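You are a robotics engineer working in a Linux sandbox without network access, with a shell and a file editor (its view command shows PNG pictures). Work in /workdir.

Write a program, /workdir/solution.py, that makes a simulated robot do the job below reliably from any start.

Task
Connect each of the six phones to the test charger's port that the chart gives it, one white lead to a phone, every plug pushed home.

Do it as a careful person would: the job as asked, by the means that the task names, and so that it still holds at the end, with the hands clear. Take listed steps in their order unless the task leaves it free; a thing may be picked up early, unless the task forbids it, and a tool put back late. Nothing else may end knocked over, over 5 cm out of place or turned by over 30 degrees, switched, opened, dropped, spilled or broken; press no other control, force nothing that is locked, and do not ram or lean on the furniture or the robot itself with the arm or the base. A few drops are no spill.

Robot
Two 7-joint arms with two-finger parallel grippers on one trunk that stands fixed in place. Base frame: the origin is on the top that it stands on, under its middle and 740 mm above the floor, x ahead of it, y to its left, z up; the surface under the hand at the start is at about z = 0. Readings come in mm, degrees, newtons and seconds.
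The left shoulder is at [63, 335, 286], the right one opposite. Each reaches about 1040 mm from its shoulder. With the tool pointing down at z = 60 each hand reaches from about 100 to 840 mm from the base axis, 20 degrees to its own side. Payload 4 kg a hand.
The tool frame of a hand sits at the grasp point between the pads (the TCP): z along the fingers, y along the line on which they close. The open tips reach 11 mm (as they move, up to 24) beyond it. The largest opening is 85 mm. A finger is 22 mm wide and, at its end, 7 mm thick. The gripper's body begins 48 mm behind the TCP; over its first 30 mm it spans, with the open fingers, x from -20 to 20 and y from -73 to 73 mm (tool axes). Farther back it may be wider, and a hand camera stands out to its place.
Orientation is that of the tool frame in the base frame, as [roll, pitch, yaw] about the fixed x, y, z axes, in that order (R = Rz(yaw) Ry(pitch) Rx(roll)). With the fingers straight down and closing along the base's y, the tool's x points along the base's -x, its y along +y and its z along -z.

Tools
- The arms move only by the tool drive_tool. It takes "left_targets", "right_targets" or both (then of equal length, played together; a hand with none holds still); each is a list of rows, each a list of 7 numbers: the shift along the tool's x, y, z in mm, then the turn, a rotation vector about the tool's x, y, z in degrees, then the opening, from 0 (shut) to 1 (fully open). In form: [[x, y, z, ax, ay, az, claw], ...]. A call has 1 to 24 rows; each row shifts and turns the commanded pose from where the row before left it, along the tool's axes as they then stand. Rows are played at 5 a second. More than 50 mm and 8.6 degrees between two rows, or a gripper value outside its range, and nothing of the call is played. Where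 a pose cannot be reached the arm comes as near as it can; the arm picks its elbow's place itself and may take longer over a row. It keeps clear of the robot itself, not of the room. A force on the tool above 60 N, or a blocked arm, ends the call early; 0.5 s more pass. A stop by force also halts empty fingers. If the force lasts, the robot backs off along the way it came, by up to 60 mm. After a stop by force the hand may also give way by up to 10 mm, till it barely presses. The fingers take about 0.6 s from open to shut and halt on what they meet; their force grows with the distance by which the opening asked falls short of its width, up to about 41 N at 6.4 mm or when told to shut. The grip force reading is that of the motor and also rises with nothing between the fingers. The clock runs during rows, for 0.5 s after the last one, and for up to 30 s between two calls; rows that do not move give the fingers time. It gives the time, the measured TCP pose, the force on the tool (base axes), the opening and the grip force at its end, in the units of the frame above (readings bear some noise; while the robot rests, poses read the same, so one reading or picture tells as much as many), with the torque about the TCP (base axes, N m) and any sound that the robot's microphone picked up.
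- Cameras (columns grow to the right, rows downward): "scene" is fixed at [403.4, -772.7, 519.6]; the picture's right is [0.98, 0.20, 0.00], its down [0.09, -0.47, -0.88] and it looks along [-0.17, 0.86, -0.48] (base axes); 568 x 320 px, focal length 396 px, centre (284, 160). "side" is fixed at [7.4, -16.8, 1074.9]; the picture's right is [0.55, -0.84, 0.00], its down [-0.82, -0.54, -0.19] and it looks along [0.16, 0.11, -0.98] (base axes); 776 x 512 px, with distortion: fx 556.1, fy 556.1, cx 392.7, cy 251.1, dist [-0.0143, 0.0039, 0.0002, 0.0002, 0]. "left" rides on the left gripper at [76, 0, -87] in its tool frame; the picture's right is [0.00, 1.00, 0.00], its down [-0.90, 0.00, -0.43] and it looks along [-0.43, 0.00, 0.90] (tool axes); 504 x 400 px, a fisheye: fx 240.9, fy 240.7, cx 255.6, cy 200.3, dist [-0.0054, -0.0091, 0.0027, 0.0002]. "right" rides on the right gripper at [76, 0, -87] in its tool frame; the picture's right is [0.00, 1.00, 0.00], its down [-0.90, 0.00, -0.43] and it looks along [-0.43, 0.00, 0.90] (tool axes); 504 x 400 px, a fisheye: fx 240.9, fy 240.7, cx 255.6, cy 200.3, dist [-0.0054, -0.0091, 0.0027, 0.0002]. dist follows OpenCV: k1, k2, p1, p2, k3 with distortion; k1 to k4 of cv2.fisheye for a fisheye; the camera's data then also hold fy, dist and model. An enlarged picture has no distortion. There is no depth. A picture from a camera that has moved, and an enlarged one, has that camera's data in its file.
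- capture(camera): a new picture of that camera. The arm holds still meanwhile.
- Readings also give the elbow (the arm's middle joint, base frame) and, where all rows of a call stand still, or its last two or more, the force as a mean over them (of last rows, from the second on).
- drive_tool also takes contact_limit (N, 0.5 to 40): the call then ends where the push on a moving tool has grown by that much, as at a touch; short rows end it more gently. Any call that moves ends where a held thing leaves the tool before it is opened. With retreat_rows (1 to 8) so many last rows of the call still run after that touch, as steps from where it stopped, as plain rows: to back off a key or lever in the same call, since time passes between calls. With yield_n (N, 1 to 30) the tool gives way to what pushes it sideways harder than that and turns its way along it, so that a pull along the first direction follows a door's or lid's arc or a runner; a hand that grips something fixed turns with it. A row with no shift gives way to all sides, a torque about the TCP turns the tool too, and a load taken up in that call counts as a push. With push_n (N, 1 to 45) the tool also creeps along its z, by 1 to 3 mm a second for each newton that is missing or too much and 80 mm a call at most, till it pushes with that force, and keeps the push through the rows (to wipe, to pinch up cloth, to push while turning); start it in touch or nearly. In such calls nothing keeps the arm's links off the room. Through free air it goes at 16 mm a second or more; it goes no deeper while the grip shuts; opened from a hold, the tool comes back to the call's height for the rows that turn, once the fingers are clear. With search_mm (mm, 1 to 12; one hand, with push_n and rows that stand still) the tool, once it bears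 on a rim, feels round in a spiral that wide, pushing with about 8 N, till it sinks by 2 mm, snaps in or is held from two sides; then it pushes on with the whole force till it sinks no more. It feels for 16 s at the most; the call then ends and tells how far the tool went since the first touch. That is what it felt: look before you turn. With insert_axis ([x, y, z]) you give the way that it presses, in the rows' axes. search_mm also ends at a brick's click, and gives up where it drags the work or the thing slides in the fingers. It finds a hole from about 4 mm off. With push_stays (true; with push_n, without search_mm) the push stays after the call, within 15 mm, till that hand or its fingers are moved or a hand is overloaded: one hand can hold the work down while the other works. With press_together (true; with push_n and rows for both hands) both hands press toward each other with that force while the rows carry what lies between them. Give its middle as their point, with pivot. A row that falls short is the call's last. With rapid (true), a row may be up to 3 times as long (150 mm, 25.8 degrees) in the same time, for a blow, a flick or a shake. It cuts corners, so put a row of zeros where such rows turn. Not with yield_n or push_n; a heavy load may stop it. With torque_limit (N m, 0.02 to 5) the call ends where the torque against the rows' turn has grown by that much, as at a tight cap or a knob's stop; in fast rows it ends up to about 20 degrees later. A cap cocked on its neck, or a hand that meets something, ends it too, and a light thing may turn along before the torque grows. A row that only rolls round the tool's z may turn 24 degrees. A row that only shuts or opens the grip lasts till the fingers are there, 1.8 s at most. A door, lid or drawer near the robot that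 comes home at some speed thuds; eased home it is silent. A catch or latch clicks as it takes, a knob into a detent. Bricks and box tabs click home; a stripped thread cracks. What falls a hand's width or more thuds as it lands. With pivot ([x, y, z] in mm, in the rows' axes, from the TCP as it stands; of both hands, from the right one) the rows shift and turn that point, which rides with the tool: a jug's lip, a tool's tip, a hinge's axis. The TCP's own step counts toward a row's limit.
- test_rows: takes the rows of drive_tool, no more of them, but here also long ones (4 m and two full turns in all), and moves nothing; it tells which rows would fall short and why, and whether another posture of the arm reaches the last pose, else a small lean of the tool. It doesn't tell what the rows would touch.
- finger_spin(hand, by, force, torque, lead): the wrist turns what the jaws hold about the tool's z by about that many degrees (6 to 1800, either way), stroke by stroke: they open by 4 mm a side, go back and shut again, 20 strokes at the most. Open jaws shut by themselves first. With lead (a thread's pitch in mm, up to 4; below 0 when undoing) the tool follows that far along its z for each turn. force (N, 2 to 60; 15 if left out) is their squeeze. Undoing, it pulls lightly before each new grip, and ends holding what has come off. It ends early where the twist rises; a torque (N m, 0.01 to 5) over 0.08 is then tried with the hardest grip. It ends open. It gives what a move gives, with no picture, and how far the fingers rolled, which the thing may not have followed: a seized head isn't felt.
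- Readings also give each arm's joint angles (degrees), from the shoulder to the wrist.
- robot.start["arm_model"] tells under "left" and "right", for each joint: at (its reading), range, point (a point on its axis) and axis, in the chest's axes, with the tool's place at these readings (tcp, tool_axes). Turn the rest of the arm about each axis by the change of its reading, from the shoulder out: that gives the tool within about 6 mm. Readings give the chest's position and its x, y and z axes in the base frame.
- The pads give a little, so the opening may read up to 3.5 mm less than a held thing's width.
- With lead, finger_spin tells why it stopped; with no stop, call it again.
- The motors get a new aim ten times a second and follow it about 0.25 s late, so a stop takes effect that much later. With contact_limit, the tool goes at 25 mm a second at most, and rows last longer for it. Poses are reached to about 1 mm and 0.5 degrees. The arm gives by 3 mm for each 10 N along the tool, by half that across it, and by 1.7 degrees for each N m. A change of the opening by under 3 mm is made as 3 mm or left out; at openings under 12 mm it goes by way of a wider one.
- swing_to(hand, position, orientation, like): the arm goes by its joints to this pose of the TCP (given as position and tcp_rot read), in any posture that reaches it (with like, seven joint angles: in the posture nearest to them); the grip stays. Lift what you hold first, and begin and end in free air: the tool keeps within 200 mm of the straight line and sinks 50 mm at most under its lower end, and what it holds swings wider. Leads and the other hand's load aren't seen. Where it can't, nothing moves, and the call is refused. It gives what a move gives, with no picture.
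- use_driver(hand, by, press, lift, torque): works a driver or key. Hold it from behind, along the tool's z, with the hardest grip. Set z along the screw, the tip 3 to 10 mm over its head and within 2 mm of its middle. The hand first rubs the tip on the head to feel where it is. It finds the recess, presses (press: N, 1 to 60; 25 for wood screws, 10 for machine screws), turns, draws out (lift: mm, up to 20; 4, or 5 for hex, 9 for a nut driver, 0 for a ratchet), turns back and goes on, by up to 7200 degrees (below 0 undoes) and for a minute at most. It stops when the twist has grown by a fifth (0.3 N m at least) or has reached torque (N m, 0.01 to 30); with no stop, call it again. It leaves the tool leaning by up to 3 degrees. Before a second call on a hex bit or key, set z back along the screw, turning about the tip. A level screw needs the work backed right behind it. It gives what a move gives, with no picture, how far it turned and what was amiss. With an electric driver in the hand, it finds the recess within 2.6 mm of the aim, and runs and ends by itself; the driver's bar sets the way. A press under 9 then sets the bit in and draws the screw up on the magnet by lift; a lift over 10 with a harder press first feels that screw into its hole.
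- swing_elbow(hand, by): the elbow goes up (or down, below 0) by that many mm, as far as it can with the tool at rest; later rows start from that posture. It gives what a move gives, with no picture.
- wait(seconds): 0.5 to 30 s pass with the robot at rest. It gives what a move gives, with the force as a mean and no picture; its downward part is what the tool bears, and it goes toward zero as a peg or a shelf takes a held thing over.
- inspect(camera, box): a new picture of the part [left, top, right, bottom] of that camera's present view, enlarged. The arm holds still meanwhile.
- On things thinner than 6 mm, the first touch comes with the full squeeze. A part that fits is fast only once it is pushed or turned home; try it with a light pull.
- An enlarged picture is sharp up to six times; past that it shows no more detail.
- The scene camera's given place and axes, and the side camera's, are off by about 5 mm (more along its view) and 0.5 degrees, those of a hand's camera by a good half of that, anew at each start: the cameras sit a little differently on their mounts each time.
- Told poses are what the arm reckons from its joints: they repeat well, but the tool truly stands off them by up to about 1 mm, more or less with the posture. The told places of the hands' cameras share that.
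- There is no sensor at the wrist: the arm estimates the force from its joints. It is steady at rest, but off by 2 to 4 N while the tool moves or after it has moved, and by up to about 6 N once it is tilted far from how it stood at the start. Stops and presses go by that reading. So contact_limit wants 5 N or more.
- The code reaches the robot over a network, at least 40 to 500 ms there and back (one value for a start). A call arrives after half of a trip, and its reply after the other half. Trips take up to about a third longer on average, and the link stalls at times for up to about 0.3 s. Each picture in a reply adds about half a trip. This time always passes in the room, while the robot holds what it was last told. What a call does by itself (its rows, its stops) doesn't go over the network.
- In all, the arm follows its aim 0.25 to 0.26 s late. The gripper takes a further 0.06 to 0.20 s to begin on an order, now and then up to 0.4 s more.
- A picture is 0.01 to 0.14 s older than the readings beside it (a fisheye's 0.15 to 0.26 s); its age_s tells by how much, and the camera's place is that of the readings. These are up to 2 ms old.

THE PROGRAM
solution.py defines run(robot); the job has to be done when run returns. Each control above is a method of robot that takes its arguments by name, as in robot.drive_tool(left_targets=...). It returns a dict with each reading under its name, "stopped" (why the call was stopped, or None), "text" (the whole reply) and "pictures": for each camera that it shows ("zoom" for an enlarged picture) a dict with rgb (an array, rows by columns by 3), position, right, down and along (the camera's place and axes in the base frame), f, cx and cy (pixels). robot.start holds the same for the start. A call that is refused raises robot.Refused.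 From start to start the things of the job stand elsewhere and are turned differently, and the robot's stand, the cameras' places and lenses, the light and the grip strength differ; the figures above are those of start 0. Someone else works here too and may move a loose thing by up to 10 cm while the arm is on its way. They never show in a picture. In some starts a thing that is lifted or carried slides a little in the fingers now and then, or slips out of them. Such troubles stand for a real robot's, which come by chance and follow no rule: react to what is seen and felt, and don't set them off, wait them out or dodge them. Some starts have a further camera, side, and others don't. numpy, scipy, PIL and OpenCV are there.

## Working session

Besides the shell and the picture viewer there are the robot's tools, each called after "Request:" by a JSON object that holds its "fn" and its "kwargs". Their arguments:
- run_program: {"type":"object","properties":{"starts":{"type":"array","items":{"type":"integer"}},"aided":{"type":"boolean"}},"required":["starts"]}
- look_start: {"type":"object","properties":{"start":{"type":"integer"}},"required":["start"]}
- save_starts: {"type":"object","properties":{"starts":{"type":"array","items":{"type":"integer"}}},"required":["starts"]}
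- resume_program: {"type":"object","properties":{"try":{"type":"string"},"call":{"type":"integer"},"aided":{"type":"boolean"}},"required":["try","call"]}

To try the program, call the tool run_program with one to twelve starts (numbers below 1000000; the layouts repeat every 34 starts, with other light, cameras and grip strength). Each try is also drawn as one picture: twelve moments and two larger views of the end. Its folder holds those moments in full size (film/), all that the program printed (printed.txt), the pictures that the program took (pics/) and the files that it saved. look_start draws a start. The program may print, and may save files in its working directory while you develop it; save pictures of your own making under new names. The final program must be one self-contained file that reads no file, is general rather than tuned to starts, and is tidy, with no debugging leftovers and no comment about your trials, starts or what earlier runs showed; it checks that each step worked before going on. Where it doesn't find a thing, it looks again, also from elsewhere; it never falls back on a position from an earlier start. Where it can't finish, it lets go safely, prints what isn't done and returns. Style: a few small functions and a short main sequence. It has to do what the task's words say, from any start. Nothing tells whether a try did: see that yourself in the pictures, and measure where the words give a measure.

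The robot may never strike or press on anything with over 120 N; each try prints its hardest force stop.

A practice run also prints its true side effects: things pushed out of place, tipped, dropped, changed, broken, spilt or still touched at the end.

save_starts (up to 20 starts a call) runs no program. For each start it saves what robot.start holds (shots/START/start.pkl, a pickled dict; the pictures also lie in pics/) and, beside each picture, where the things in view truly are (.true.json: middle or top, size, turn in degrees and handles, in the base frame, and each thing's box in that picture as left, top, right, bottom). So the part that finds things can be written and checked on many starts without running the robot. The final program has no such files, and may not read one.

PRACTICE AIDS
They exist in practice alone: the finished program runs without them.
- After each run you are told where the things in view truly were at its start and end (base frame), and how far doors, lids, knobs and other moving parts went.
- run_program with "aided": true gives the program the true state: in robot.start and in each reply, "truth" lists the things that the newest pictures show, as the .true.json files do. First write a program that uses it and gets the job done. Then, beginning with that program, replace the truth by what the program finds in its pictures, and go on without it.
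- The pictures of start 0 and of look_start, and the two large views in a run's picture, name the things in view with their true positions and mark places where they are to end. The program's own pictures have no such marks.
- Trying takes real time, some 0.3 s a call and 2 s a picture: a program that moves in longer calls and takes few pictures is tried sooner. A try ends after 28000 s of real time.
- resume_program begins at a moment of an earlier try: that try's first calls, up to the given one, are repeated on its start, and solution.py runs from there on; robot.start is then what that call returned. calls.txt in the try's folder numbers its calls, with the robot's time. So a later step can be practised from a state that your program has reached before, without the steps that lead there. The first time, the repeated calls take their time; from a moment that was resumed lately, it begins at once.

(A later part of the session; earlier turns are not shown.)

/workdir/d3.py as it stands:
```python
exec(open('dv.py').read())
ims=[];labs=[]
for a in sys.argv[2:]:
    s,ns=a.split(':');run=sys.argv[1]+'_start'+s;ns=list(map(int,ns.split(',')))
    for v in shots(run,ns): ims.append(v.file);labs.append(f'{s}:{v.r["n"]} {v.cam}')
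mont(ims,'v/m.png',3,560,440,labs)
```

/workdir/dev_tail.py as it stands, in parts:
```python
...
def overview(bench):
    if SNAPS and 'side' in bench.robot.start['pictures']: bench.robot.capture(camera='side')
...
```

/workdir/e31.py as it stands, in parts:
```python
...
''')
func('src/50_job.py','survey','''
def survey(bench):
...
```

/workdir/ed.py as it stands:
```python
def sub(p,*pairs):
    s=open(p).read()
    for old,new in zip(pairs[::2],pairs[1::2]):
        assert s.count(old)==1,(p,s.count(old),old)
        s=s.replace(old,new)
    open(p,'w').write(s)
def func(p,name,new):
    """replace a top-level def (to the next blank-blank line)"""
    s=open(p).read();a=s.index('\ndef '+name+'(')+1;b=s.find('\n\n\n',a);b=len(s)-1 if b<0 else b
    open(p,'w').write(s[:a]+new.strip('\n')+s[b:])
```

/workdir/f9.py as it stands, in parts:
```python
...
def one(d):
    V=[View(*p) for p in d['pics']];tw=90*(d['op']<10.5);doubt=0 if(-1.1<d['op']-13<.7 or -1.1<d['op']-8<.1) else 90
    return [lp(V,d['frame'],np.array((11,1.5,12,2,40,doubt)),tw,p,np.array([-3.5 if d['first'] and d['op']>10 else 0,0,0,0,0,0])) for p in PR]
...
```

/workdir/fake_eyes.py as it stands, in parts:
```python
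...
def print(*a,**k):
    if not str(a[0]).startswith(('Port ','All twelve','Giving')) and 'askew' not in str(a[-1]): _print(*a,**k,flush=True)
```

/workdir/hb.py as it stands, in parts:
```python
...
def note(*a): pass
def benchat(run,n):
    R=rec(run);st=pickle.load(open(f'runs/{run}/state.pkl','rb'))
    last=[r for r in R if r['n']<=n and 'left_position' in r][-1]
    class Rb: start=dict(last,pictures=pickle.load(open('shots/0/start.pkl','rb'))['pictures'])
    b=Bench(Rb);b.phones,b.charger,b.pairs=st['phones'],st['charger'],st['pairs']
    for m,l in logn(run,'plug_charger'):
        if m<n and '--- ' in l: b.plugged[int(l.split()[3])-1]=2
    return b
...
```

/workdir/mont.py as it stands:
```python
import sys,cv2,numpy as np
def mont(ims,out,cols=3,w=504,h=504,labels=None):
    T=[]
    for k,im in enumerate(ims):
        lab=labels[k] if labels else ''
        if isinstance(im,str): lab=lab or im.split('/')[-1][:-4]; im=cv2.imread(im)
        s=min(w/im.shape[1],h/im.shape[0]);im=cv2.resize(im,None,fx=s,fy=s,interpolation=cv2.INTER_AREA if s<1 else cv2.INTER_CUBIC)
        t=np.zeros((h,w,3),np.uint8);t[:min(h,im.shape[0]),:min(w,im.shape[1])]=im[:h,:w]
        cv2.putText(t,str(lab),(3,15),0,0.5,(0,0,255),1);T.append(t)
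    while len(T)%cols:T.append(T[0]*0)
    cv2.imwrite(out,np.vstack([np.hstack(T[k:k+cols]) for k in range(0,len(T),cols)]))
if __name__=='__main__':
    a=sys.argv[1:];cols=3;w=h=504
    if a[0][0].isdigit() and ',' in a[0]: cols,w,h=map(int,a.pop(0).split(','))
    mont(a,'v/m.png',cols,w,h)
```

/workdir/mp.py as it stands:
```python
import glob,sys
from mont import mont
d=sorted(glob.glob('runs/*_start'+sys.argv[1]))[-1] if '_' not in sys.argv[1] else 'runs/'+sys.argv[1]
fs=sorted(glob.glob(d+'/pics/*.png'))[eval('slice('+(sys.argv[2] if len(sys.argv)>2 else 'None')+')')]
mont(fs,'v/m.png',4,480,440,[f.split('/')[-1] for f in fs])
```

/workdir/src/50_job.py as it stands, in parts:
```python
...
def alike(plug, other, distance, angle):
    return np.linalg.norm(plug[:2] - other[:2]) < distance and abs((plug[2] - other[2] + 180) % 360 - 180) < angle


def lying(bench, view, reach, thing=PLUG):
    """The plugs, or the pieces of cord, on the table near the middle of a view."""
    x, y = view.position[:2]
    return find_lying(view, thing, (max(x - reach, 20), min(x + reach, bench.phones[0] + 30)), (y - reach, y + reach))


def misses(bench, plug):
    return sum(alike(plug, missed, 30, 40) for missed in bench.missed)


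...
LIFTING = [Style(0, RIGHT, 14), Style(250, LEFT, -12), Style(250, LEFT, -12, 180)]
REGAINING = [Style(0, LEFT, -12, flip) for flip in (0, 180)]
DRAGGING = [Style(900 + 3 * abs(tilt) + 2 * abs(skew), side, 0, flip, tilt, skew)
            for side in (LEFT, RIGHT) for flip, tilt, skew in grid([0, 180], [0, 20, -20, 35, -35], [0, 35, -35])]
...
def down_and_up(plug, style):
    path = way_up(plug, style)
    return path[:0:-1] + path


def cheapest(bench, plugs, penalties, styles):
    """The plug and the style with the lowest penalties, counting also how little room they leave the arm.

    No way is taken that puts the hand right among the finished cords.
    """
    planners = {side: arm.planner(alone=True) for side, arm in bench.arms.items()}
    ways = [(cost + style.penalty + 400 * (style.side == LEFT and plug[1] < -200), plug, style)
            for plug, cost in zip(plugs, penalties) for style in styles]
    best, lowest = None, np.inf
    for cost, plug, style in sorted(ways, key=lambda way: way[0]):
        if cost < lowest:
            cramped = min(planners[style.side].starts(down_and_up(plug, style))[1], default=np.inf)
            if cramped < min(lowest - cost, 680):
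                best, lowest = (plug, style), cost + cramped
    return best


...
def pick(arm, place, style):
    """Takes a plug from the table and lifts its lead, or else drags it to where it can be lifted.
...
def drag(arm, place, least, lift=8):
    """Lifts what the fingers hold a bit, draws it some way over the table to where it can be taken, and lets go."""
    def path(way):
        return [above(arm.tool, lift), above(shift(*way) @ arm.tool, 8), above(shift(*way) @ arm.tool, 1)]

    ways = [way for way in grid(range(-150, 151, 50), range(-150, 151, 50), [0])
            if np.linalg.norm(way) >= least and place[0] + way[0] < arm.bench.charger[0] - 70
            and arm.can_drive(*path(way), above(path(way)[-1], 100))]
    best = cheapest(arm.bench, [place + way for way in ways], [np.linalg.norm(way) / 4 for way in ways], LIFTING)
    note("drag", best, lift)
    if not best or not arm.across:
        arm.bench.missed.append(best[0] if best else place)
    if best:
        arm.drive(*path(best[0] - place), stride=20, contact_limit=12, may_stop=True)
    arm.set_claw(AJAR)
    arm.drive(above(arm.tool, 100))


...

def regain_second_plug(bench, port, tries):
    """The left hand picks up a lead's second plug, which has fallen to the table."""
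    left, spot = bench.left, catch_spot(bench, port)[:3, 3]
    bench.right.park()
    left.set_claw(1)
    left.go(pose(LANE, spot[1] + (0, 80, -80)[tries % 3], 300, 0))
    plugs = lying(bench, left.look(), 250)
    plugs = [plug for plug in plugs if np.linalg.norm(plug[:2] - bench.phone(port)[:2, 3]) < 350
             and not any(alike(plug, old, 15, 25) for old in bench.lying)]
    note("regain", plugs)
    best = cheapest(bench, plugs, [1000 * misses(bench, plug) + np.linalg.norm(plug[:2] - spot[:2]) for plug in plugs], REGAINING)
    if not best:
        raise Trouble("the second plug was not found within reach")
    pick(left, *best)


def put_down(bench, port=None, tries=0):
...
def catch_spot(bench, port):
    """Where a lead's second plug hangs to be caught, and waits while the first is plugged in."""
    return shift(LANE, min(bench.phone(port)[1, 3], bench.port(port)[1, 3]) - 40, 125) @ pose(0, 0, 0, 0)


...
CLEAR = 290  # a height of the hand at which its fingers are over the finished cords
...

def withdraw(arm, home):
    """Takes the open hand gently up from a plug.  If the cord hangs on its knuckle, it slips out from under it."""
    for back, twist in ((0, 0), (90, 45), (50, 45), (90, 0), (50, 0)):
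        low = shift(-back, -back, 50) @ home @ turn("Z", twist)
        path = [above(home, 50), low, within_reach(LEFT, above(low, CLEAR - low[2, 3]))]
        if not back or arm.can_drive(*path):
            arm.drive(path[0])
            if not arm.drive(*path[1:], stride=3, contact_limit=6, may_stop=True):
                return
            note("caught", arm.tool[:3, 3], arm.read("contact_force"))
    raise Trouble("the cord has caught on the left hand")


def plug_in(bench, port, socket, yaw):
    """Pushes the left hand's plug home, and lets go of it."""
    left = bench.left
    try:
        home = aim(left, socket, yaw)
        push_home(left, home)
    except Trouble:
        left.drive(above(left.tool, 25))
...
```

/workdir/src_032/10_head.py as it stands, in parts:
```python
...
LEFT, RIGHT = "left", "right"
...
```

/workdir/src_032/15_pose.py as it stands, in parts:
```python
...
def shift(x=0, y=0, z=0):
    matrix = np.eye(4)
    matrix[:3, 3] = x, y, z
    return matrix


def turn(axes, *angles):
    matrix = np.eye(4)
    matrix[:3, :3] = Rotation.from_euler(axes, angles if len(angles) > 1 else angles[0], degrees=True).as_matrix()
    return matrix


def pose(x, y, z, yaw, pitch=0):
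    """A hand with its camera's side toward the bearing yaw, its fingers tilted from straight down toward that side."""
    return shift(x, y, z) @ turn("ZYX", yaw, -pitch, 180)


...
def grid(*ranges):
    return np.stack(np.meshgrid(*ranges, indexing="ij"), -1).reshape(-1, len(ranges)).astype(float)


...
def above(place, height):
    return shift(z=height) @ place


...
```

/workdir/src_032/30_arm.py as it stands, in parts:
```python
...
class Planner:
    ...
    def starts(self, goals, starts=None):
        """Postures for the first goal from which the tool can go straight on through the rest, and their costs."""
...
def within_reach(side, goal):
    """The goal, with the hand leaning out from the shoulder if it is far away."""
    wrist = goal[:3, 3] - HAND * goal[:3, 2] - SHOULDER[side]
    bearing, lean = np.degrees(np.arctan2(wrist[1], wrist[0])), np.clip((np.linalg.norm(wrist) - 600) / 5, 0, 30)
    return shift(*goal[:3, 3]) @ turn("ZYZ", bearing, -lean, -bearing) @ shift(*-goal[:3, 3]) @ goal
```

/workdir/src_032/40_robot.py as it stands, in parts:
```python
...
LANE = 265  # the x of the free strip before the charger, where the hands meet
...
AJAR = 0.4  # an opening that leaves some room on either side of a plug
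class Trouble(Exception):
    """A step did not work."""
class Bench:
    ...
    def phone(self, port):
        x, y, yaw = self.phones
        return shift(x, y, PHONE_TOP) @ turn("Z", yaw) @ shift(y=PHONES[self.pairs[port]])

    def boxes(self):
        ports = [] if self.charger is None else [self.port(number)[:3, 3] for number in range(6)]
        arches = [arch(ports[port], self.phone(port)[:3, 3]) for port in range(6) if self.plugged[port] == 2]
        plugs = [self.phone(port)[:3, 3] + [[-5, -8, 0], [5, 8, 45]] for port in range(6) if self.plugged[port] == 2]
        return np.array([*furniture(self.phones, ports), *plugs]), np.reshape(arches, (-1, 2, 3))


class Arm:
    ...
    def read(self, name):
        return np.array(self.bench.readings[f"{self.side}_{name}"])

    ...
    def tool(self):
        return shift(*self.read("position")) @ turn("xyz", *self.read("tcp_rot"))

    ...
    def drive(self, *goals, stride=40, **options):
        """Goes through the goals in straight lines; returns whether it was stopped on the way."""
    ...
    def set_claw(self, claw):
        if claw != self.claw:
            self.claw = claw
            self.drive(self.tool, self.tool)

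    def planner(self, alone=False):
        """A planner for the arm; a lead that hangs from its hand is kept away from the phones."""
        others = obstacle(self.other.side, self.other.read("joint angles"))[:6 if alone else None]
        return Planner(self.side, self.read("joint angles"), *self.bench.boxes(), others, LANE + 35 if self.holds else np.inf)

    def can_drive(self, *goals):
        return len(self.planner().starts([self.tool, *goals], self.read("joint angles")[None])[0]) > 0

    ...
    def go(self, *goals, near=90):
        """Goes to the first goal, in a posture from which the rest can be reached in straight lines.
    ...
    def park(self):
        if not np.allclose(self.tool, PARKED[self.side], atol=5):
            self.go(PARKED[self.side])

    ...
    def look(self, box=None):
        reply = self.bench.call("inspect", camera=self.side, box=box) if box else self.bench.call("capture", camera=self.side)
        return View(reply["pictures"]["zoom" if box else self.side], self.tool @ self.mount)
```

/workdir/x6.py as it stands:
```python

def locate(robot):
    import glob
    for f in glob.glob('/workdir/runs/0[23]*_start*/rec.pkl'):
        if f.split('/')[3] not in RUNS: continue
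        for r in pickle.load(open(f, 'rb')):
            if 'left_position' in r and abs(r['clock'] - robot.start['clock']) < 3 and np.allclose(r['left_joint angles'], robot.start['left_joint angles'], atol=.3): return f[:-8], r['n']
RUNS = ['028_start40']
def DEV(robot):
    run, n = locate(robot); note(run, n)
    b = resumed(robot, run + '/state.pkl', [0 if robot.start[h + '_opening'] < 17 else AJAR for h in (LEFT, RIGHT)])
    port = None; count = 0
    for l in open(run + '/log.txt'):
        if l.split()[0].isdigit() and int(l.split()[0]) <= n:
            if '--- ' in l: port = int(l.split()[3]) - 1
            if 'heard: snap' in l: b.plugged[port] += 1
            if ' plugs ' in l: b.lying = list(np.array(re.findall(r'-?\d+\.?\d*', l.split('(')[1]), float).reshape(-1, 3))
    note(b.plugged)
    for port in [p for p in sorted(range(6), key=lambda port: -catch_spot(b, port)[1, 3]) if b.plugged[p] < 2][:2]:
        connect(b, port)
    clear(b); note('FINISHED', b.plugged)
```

```bash
cd /workdir; cat > e33.py <<'E'
from ed import *
J='src/50_job.py'
func(J,'withdraw','''
def withdraw(arm, home):
    """Takes the open hand gently up from a plug.  If the cord catches on a finger or a knuckle, it works itself free."""
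    for claw in (AJAR, 0.65, 0.22, 0.65, 0.85, AJAR):
        arm.set_claw(claw)
        if not arm.drive(above(home, 45), stride=2.2, contact_limit=5, may_stop=True):
            break
        note("caught low", arm.tool[:3, 3], arm.read("contact_force"))
        arm.drive(above(arm.tool, -3))
    for back, twist in ((0, 0), (90, 45), (50, 45), (90, 0), (50, 0)):
        low = shift(-back, -back, 50) @ home @ turn("Z", twist)
        path = [above(home, 50), low, within_reach(LEFT, above(low, CLEAR - low[2, 3]))]
        if not back or arm.can_drive(*path):
            if back:
                arm.drive(path[0])
            if not arm.drive(*path[1:], stride=3, contact_limit=6, may_stop=True):
                return
            note("caught", arm.tool[:3, 3], arm.read("contact_force"))
    raise Trouble("the cord has caught on the left hand")
''')
func(J,'regain_second_plug','''
def regain_second_plug(bench, port, tries):
    """The left hand picks up a lead's second plug, which has fallen to the table; or a hand drags it into the open."""
    left, spot = bench.left, catch_spot(bench, port)[:3, 3]
    bench.right.park()
    left.set_claw(1)
    left.go(pose(LANE, spot[1] + (0, 80, -80)[tries % 3], 300, 0))
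    plugs = [plug for plug in lying(bench, left.look(), 250)
             if bench.within_cord(plug, 350) and not any(alike(plug, old, 15, 25) for old in bench.lying)]
    note("regain", plugs)
    penalties = [1000 * misses(bench, plug) + np.linalg.norm(plug[:2] - spot[:2]) for plug in plugs]
    best = cheapest(bench, plugs, penalties, REGAINING + DRAGGING, tightest=np.inf)
    if not best:
        raise Trouble("the second plug was not found within reach")
    pick(bench.arms[best[1].side], *best)
''')
sub(J,'def cheapest(bench, plugs, penalties, styles):','def cheapest(bench, plugs, penalties, styles, tightest=680):',
'''    No way is taken that puts the hand right among the finished cords.''','''    Unless told otherwise, no way is taken that is so tight as to put the hand right among the finished cords.''',
'min(lowest - cost, 680)','min(lowest - cost, tightest)',
'''    ways = [way for way in grid(range(-150, 151, 50), range(-150, 151, 50), [0])
            if np.linalg.norm(way) >= least and place[0] + way[0] < arm.bench.charger[0] - 70
            and arm.can_drive(*path(way), above(path(way)[-1], 100))]
    best = cheapest(arm.bench, [place + way for way in ways], [np.linalg.norm(way) / 4 for way in ways], LIFTING)
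    note("drag", best, lift)
    if not best or not arm.across:
        arm.bench.missed.append(best[0] if best else place)
''','''    bench = arm.bench
    ways = [way for way in grid(range(-150, 151, 50), range(-150, 151, 50), [0])
            if np.linalg.norm(way) >= least and place[0] + way[0] < bench.charger[0] - 70
            and bench.within_cord(place + way, 270) and arm.can_drive(*path(way), above(path(way)[-1], 100))]
    best = cheapest(bench, [place + way for way in ways], [np.linalg.norm(way) / 4 for way in ways],
                    REGAINING if 1 in bench.plugged else LIFTING)
    note("drag", best, lift)
    if not best or not arm.across:
        bench.missed.append(best[0] if best else place)
''')
sub('src/40_robot.py','''    def boxes(self):''','''    def within_cord(self, place, length):
        """Whether a place on the table is so near to the phone whose lead has a loose end, if there is one."""
        return all(np.linalg.norm(place[:2] - self.phone(port)[:2, 3]) < length for port in range(6) if self.plugged[port] == 1)

    def boxes(self):''')
E
python3 e33.py; cat > h14.py <<'E'
exec(open('hb.py').read())
import time
b=benchat('032_start130',359);b.plugged[2]=1
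for plug in([316.8,98.6,111.8],[316,98,70],[320,60,160],[320,140,20],[300,100,90],[280,100,90],[330,40,100],[320,200,100],[425,0,90],[430,-60,0]):
    plug=np.array(plug,float);t=time.time()
    r=cheapest(b,[plug],[0],REGAINING+DRAGGING,np.inf)
    print(plug,r and tuple(map(str,r[1])),r and round(min(b.arms[r[1].side].planner(alone=True).starts(down_and_up(*r))[1])),round(time.time()-t))
E
python3 h14.py
```

```text
[316.8  98.6 111.8] ('1075.0', 'right', '0', '180.0', '-35.0', '-35.0') 457 5
[316.  98.  70.] ('0', 'left', '-12', '0', '0', '0') 743 0
[320.  60. 160.] ('1005.0', 'right', '0', '180.0', '-35.0', '0.0') 409 6
[320. 140.  20.] ('0', 'left', '-12', '0', '0', '0') 743 0
[300. 100.  90.] ('0', 'left', '-12', '0', '0', '0') 694 0
[280. 100.  90.] ('0', 'left', '-12', '0', '0', '0') 489 0
[330.  40. 100.] None None 4
[320. 200. 100.] ('1075.0', 'right', '0', '180.0', '-35.0', '-35.0') 602 4
[425.   0.  90.] None None 4
[430. -60.   0.] ('960.0', 'right', '0', '0.0', '-20.0', '0.0') 302 4
```

```bash
cd /workdir; python3 - <<'E'
from ed import *
sub('src/50_job.py','''            if back:
                arm.drive(path[0])
''','''            arm.drive(path[0])
''','above(home, 45), stride=2.2','above(home, 50), stride=2.2')
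sub('x6.py',"RUNS = ['028_start40']","RUNS = ['032_start130', '032_start143']","    note(b.plugged)\n","""    note(b.plugged)
    if b.left.tool[2, 3] < 80 and not b.left.holds: withdraw(b.left, b.left.tool); note(b.sounds); overview(b); return
""","[:2]:\n        connect","[:1]:\n        connect")
E
python3 build.py dev x6.py
```

```text
1384 lines
```

Request:
{"fn": "resume_program", "kwargs": {"try": "032_start143", "call": 273}}

```text
start 143: the program ran to its end; ended at 681 s after 9 calls; force stops 0; side effects: none; picture: runs/035_start143/film.png
truly, at the start (base frame, mm): white charging lead middle [184.0, 178.0, 2.0]; charging lead plug middle [116.0, 91.0, 4.0], turned -27.0 degrees; charging lead plug middle [154.0, 72.0, 4.0], turned -27.0 degrees; white charging lead middle [285.0, 164.0, 4.0]; charging lead plug middle [226.0, 69.0, 4.0], turned 11.0 degrees; charging lead plug middle [267.0, 77.0, 4.0], turned 11.0 degrees; white charging lead middle [337.0, 237.0, 2.0]; charging lead plug middle [253.0, 165.0, 4.0], turned -38.0 degrees; charging lead plug middle [286.0, 139.0, 4.0], turned -39.0 degrees; white charging lead middle [224.0, -227.0, 2.0]; charging lead plug middle [191.0, -122.0, 4.0], turned 7.0 degrees; charging lead plug middle [233.0, -117.0, 4.0], turned 7.0 degrees; white charging lead middle [319.0, -232.0, 2.0]; charging lead plug middle [283.0, -128.0, 4.0], turned 8.0 degrees; charging lead plug middle [324.0, -122.0, 4.0], turned 8.0 degrees; white charging lead middle [405.0, -316.0, 2.0]
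truly, at the end (base frame, mm): white charging lead middle [397.0, 159.0, 115.0]; charging lead plug middle [387.0, 48.0, 51.0], turned -86.0 degrees; charging lead plug middle [467.0, 195.0, 159.0], turned 89.0 degrees; white charging lead middle [398.0, 57.0, 116.0]; charging lead plug middle [467.0, 35.0, 159.0], turned 89.0 degrees; charging lead plug middle [392.0, -33.0, 52.0], turned 94.0 degrees; white charging lead middle [425.0, 163.0, 120.0]; charging lead plug middle [385.0, 91.0, 51.0], turned -86.0 degrees; charging lead plug middle [467.0, 115.0, 159.0], turned 87.0 degrees; white charging lead middle [224.0, -227.0, 2.0]; charging lead plug middle [191.0, -122.0, 4.0], turned 7.0 degrees; charging lead plug middle [233.0, -117.0, 4.0], turned 7.0 degrees; white charging lead middle [319.0, -232.0, 2.0]; charging lead plug middle [283.0, -128.0, 4.0], turned 8.0 degrees; charging lead plug middle [324.0, -122.0, 4.0], turned 8.0 degrees; white charging lead middle [405.0, -316.0, 2.0]
```

Request:
{"fn": "resume_program", "kwargs": {"try": "032_start130", "call": 353}}

```text
start 130: the program ran to its end; ended at 1226 s after 191 calls; force stops 0; side effects: none; picture: runs/036_start130/film.png
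truly, at the start (base frame, mm): white charging lead middle [330.0, 308.0, 5.0]; charging lead plug middle [272.0, 215.0, 4.0], turned -14.0 degrees; charging lead plug middle [313.0, 205.0, 4.0], turned -14.0 degrees; white charging lead middle [195.0, 354.0, 2.0]; charging lead plug middle [149.0, 254.0, 4.0], turned -14.0 degrees; charging lead plug middle [190.0, 244.0, 4.0], turned -14.0 degrees; white charging lead middle [303.0, 382.0, 2.0]; charging lead plug middle [329.0, 275.0, 4.0], turned 25.0 degrees; charging lead plug middle [367.0, 292.0, 4.0], turned 25.0 degrees; white charging lead middle [131.0, -188.0, 2.0]; charging lead plug middle [184.0, -91.0, 4.0], turned -40.0 degrees; charging lead plug middle [216.0, -118.0, 4.0], turned -39.0 degrees; white charging lead middle [252.0, -95.0, 2.0]; charging lead plug middle [197.0, 1.0, 4.0], turned 19.0 degrees; charging lead plug middle [237.0, 14.0, 4.0], turned 19.0 degrees; white charging lead middle [306.0, -195.0, 2.0]
truly, at the end (base frame, mm): white charging lead middle [444.0, 195.0, 152.0]; charging lead plug middle [467.0, 295.0, 159.0], turned 93.0 degrees; charging lead plug middle [378.0, 161.0, 51.0], turned -87.0 degrees; white charging lead middle [402.0, 142.0, 103.0]; charging lead plug middle [381.0, 76.0, 51.0], turned -86.0 degrees; charging lead plug middle [467.0, 132.0, 160.0], turned 90.0 degrees; white charging lead middle [423.0, 269.0, 125.0]; charging lead plug middle [377.0, 202.0, 51.0], turned -85.0 degrees; charging lead plug middle [467.0, 215.0, 159.0], turned 87.0 degrees; white charging lead middle [127.0, -192.0, 2.0]; charging lead plug middle [182.0, -89.0, 4.0], turned -37.0 degrees; charging lead plug middle [210.0, -127.0, 4.0], turned -36.0 degrees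; white charging lead middle [248.0, -100.0, 2.0]; charging lead plug middle [197.0, 1.0, 4.0], turned 19.0 degrees; charging lead plug middle [224.0, -8.0, 4.0], turned 28.0 degrees; white charging lead middle [384.0, 88.0, 104.0]
```

```bash
cd /workdir; for s in 143 130; do d=$(ls -d runs/*_start$s | tail -1); echo $d; cut -c1-160 $d/log.txt | head -60; done
```

```text
runs/035_start143
  0     0 /workdir/runs/032_start143 272
  0     0 (2 2 0 2 0 0)
  1   659 caught low [390.5 -35.2 78.5] [-1.7 0.20 -1.9]
  8   680 ()
  9   680 END real 40.54
runs/036_start130
  0     0 /workdir/runs/032_start130 352
  0     0 (2 2 1 2 0 0)
  0     0 --- 3 regain_second_plug
  6   866 regain ([316.2 99.1 111.3])
 10   888 pick [316.2 99.1 111.3] ([323.0 91.2 123.2]) 0.82 (1075.00 right 0 180.00 -35.00 -35.00) [-0.00 0.00 0.00]
 13   893 closed right [4.9] [1.40 -1.00 3.0]
 15   897 TROUBLE 3 regain_second_plug the fingers did not get the plug
 17   900 --- 3 regain_second_plug
 21   911 regain ([316.7 105.9 86.4])
 26   926 pick [316.7 105.9 86.4] ([315.6 109.4 87.5]) 0.85 (0 left -12 0 0 0) [0.00 0.00 0.00]
 29   930 closed left [7.7] [-1.40 0.60 1.00]
 30   933 --- 3 pass_back
 35   942 held by left [7.7] [6.3 0.47 -0.03 0.52 -8.1 90.0] 0.45
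 37   947 closed right [15.0]
 41   955 --- 3 pass_second_plug
 45   961 held by right [13.3] [-1.16 0.62 -2.2 2.0 -0.35 0.00] 0.63
 48   966 closed left [12.9]
 50   969   ! drive_tool stopped in row 5 (left hand): the held thing left the tool; the commanded pose is now the measured one
 50   969 TROUBLE 3 pass_second_plug stopped in row 5 (left hand): the held thing left the tool; the commanded pose is now the measured one
 52   972 --- 3 regain_second_plug
 57   997 regain ()
 57   997 TROUBLE 3 regain_second_plug the second plug was not found within reach
 59  1003 --- 3 regain_second_plug
 62  1006 regain ([262.8 -85.5 186.9])
 66  1024 pick [262.8 -85.5 186.9] ([261.4 -84.4 184.7]) 0.72 (0 left -12 180 0 0) [-23.9 -2.0 0.00]
 69  1033 closed left [7.7] [-1.40 3.4 6.9]
 70  1035 --- 3 pass_back
 76  1048 held by left [7.7] [-9.6 0.94 2.2 -0.50 -3.2 90.0] 0.41
 78  1052 closed right [13.3]
 82  1059 --- 3 pass_second_plug
 86  1072 held by right [12.9] [-0.94 0.15 4.5 -0.41 0.53 0.00] 0.62
 89  1078 closed left [12.9]
 91  1081 --- 3 plug_charger
 93  1085 charger [377.9 94.4 2.4] 4.88
 95  1087 socket [378.4 114.9 38.5] 0.62
 95  1087 held 25.95 0.03 0.48 0.89
 97  1090 held 25.20 0.49 0.26 0.89
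101  1094 close [0.25 -3.8 0.00] 0.62
104  1098 touch [-0.30 0.62 -6.8]
105  1099 pushed 14 [0.06 -0.47 -6.8]
106  1101 pushed 20 [-0.24 -0.48 -6.8]
108  1102 pushed 5 [-0.24 -0.58 -6.8]
109  1104 TROUBLE 3 plug_charger the plug did not go home
110  1105 --- 3 plug_charger
112  1106 charger [378.6 94.4 1.6] 5.20
114  1108 socket [378.6 113.6 38.5] 0.78
114  1108 held 25.20 0.60 -0.59 0.64
116  1111 held 24.81 0.86 -0.67 0.64
120  1115 close [-0.36 -3.3 0.00] 0.63
123  1118 touch [0.27 -0.43 -7.2]
124  1120 pushed 14 [0.28 -0.63 -7.2]
125  1122 pushed 20 [0.07 -0.34 -7.1]
127  1123 pushed 5 [0.16 -0.13 -7.1]
128  1124 TROUBLE 3 plug_charger the plug did not go home
129  1126 --- 3 plug_charger
131  1127 charger [378.8 94.5 2.0] 5.18
133  1129 socket [378.3 113.5 38.5] 0.80
133  1129 held 24.81 0.57 0.93 0.60
135  1132 held 24.59 0.71 0.81 0.60
139  1136 close [0.15 -2.3 0.00] 0.67
```

```bash
cd /workdir; cut -c1-160 runs/036_start130/log.txt | tail -n +61; python3 d3.py 036 130:10,26,35,44,45,57,93,95,101
```

```text
142  1140 touch [-0.49 0.35 -7.0]
143  1141 pushed 14 [-0.48 0.15 -6.9]
144  1142 pushed 20 [-0.06 -0.33 -7.0]
146  1144 pushed 5 [-0.17 -0.14 -7.0]
147  1145 TROUBLE 3 plug_charger the plug did not go home
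148  1147 --- 3 pass_back
153  1152 held by left [12.9] [3.4 0.54 -0.23 -0.48 -17.8 0.00] 0.41
155  1156 closed right [7.7]
159  1161 --- 3 pass_second_plug
162  1162 held by right [7.7] [-0.40 0.63 0.86 -1.29 0.28 90.0] 0.74
165  1168 closed left [12.9]
167  1171 --- 3 plug_charger
169  1172 charger [378.6 94.4 1.9] 5.18
171  1174 socket [378.1 118.5 38.5] 2.56
171  1174 held 22.85 0.13 -0.48 1.13
173  1177 held 22.20 0.54 -0.59 1.13
177  1181 close [-0.17 0.15 0.00] 2.97
180  1185 touch [-0.09 -0.33 -5.2]
181  1186 pushed 14 [-0.10 -0.43 -3.4]
182  1188   ! drive_tool  heard: snap
182  1188 pushed 20 [-0.01 -0.72 -0.51]
191  1226 FINISHED (2 2 2 2 0 0)
191  1226 END real 2167.84Traceback (most recent call last):
  File "/workdir/d3.py", line 5, in <module>
    for v in shots(run,ns): ims.append(v.file);labs.append(f'{s}:{v.r["n"]} {v.cam}')
             ~~~~~^^^^^^^^
  File "<string>", line 28, in shots
KeyError: 'right'
```

View /workdir/v/m.png

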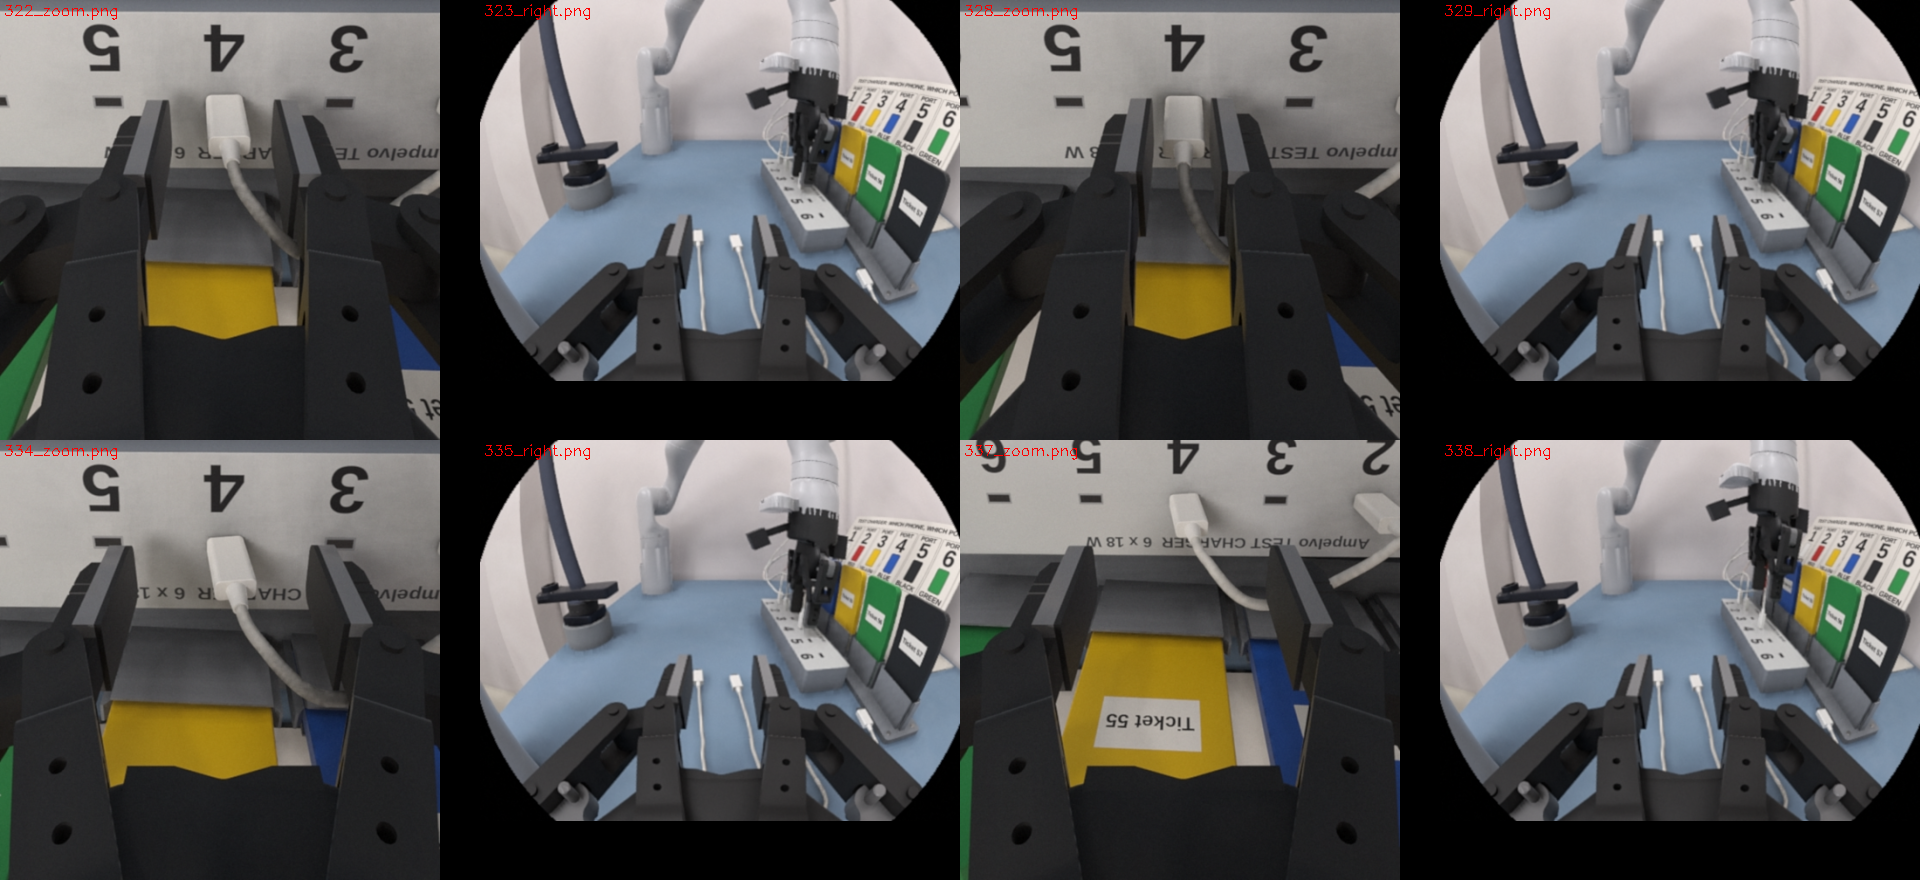

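```bash
cd /workdir; ls runs/036_start130/pics/*.png | wc -l; python3 mp.py 130 0,20
```

```text
35
```

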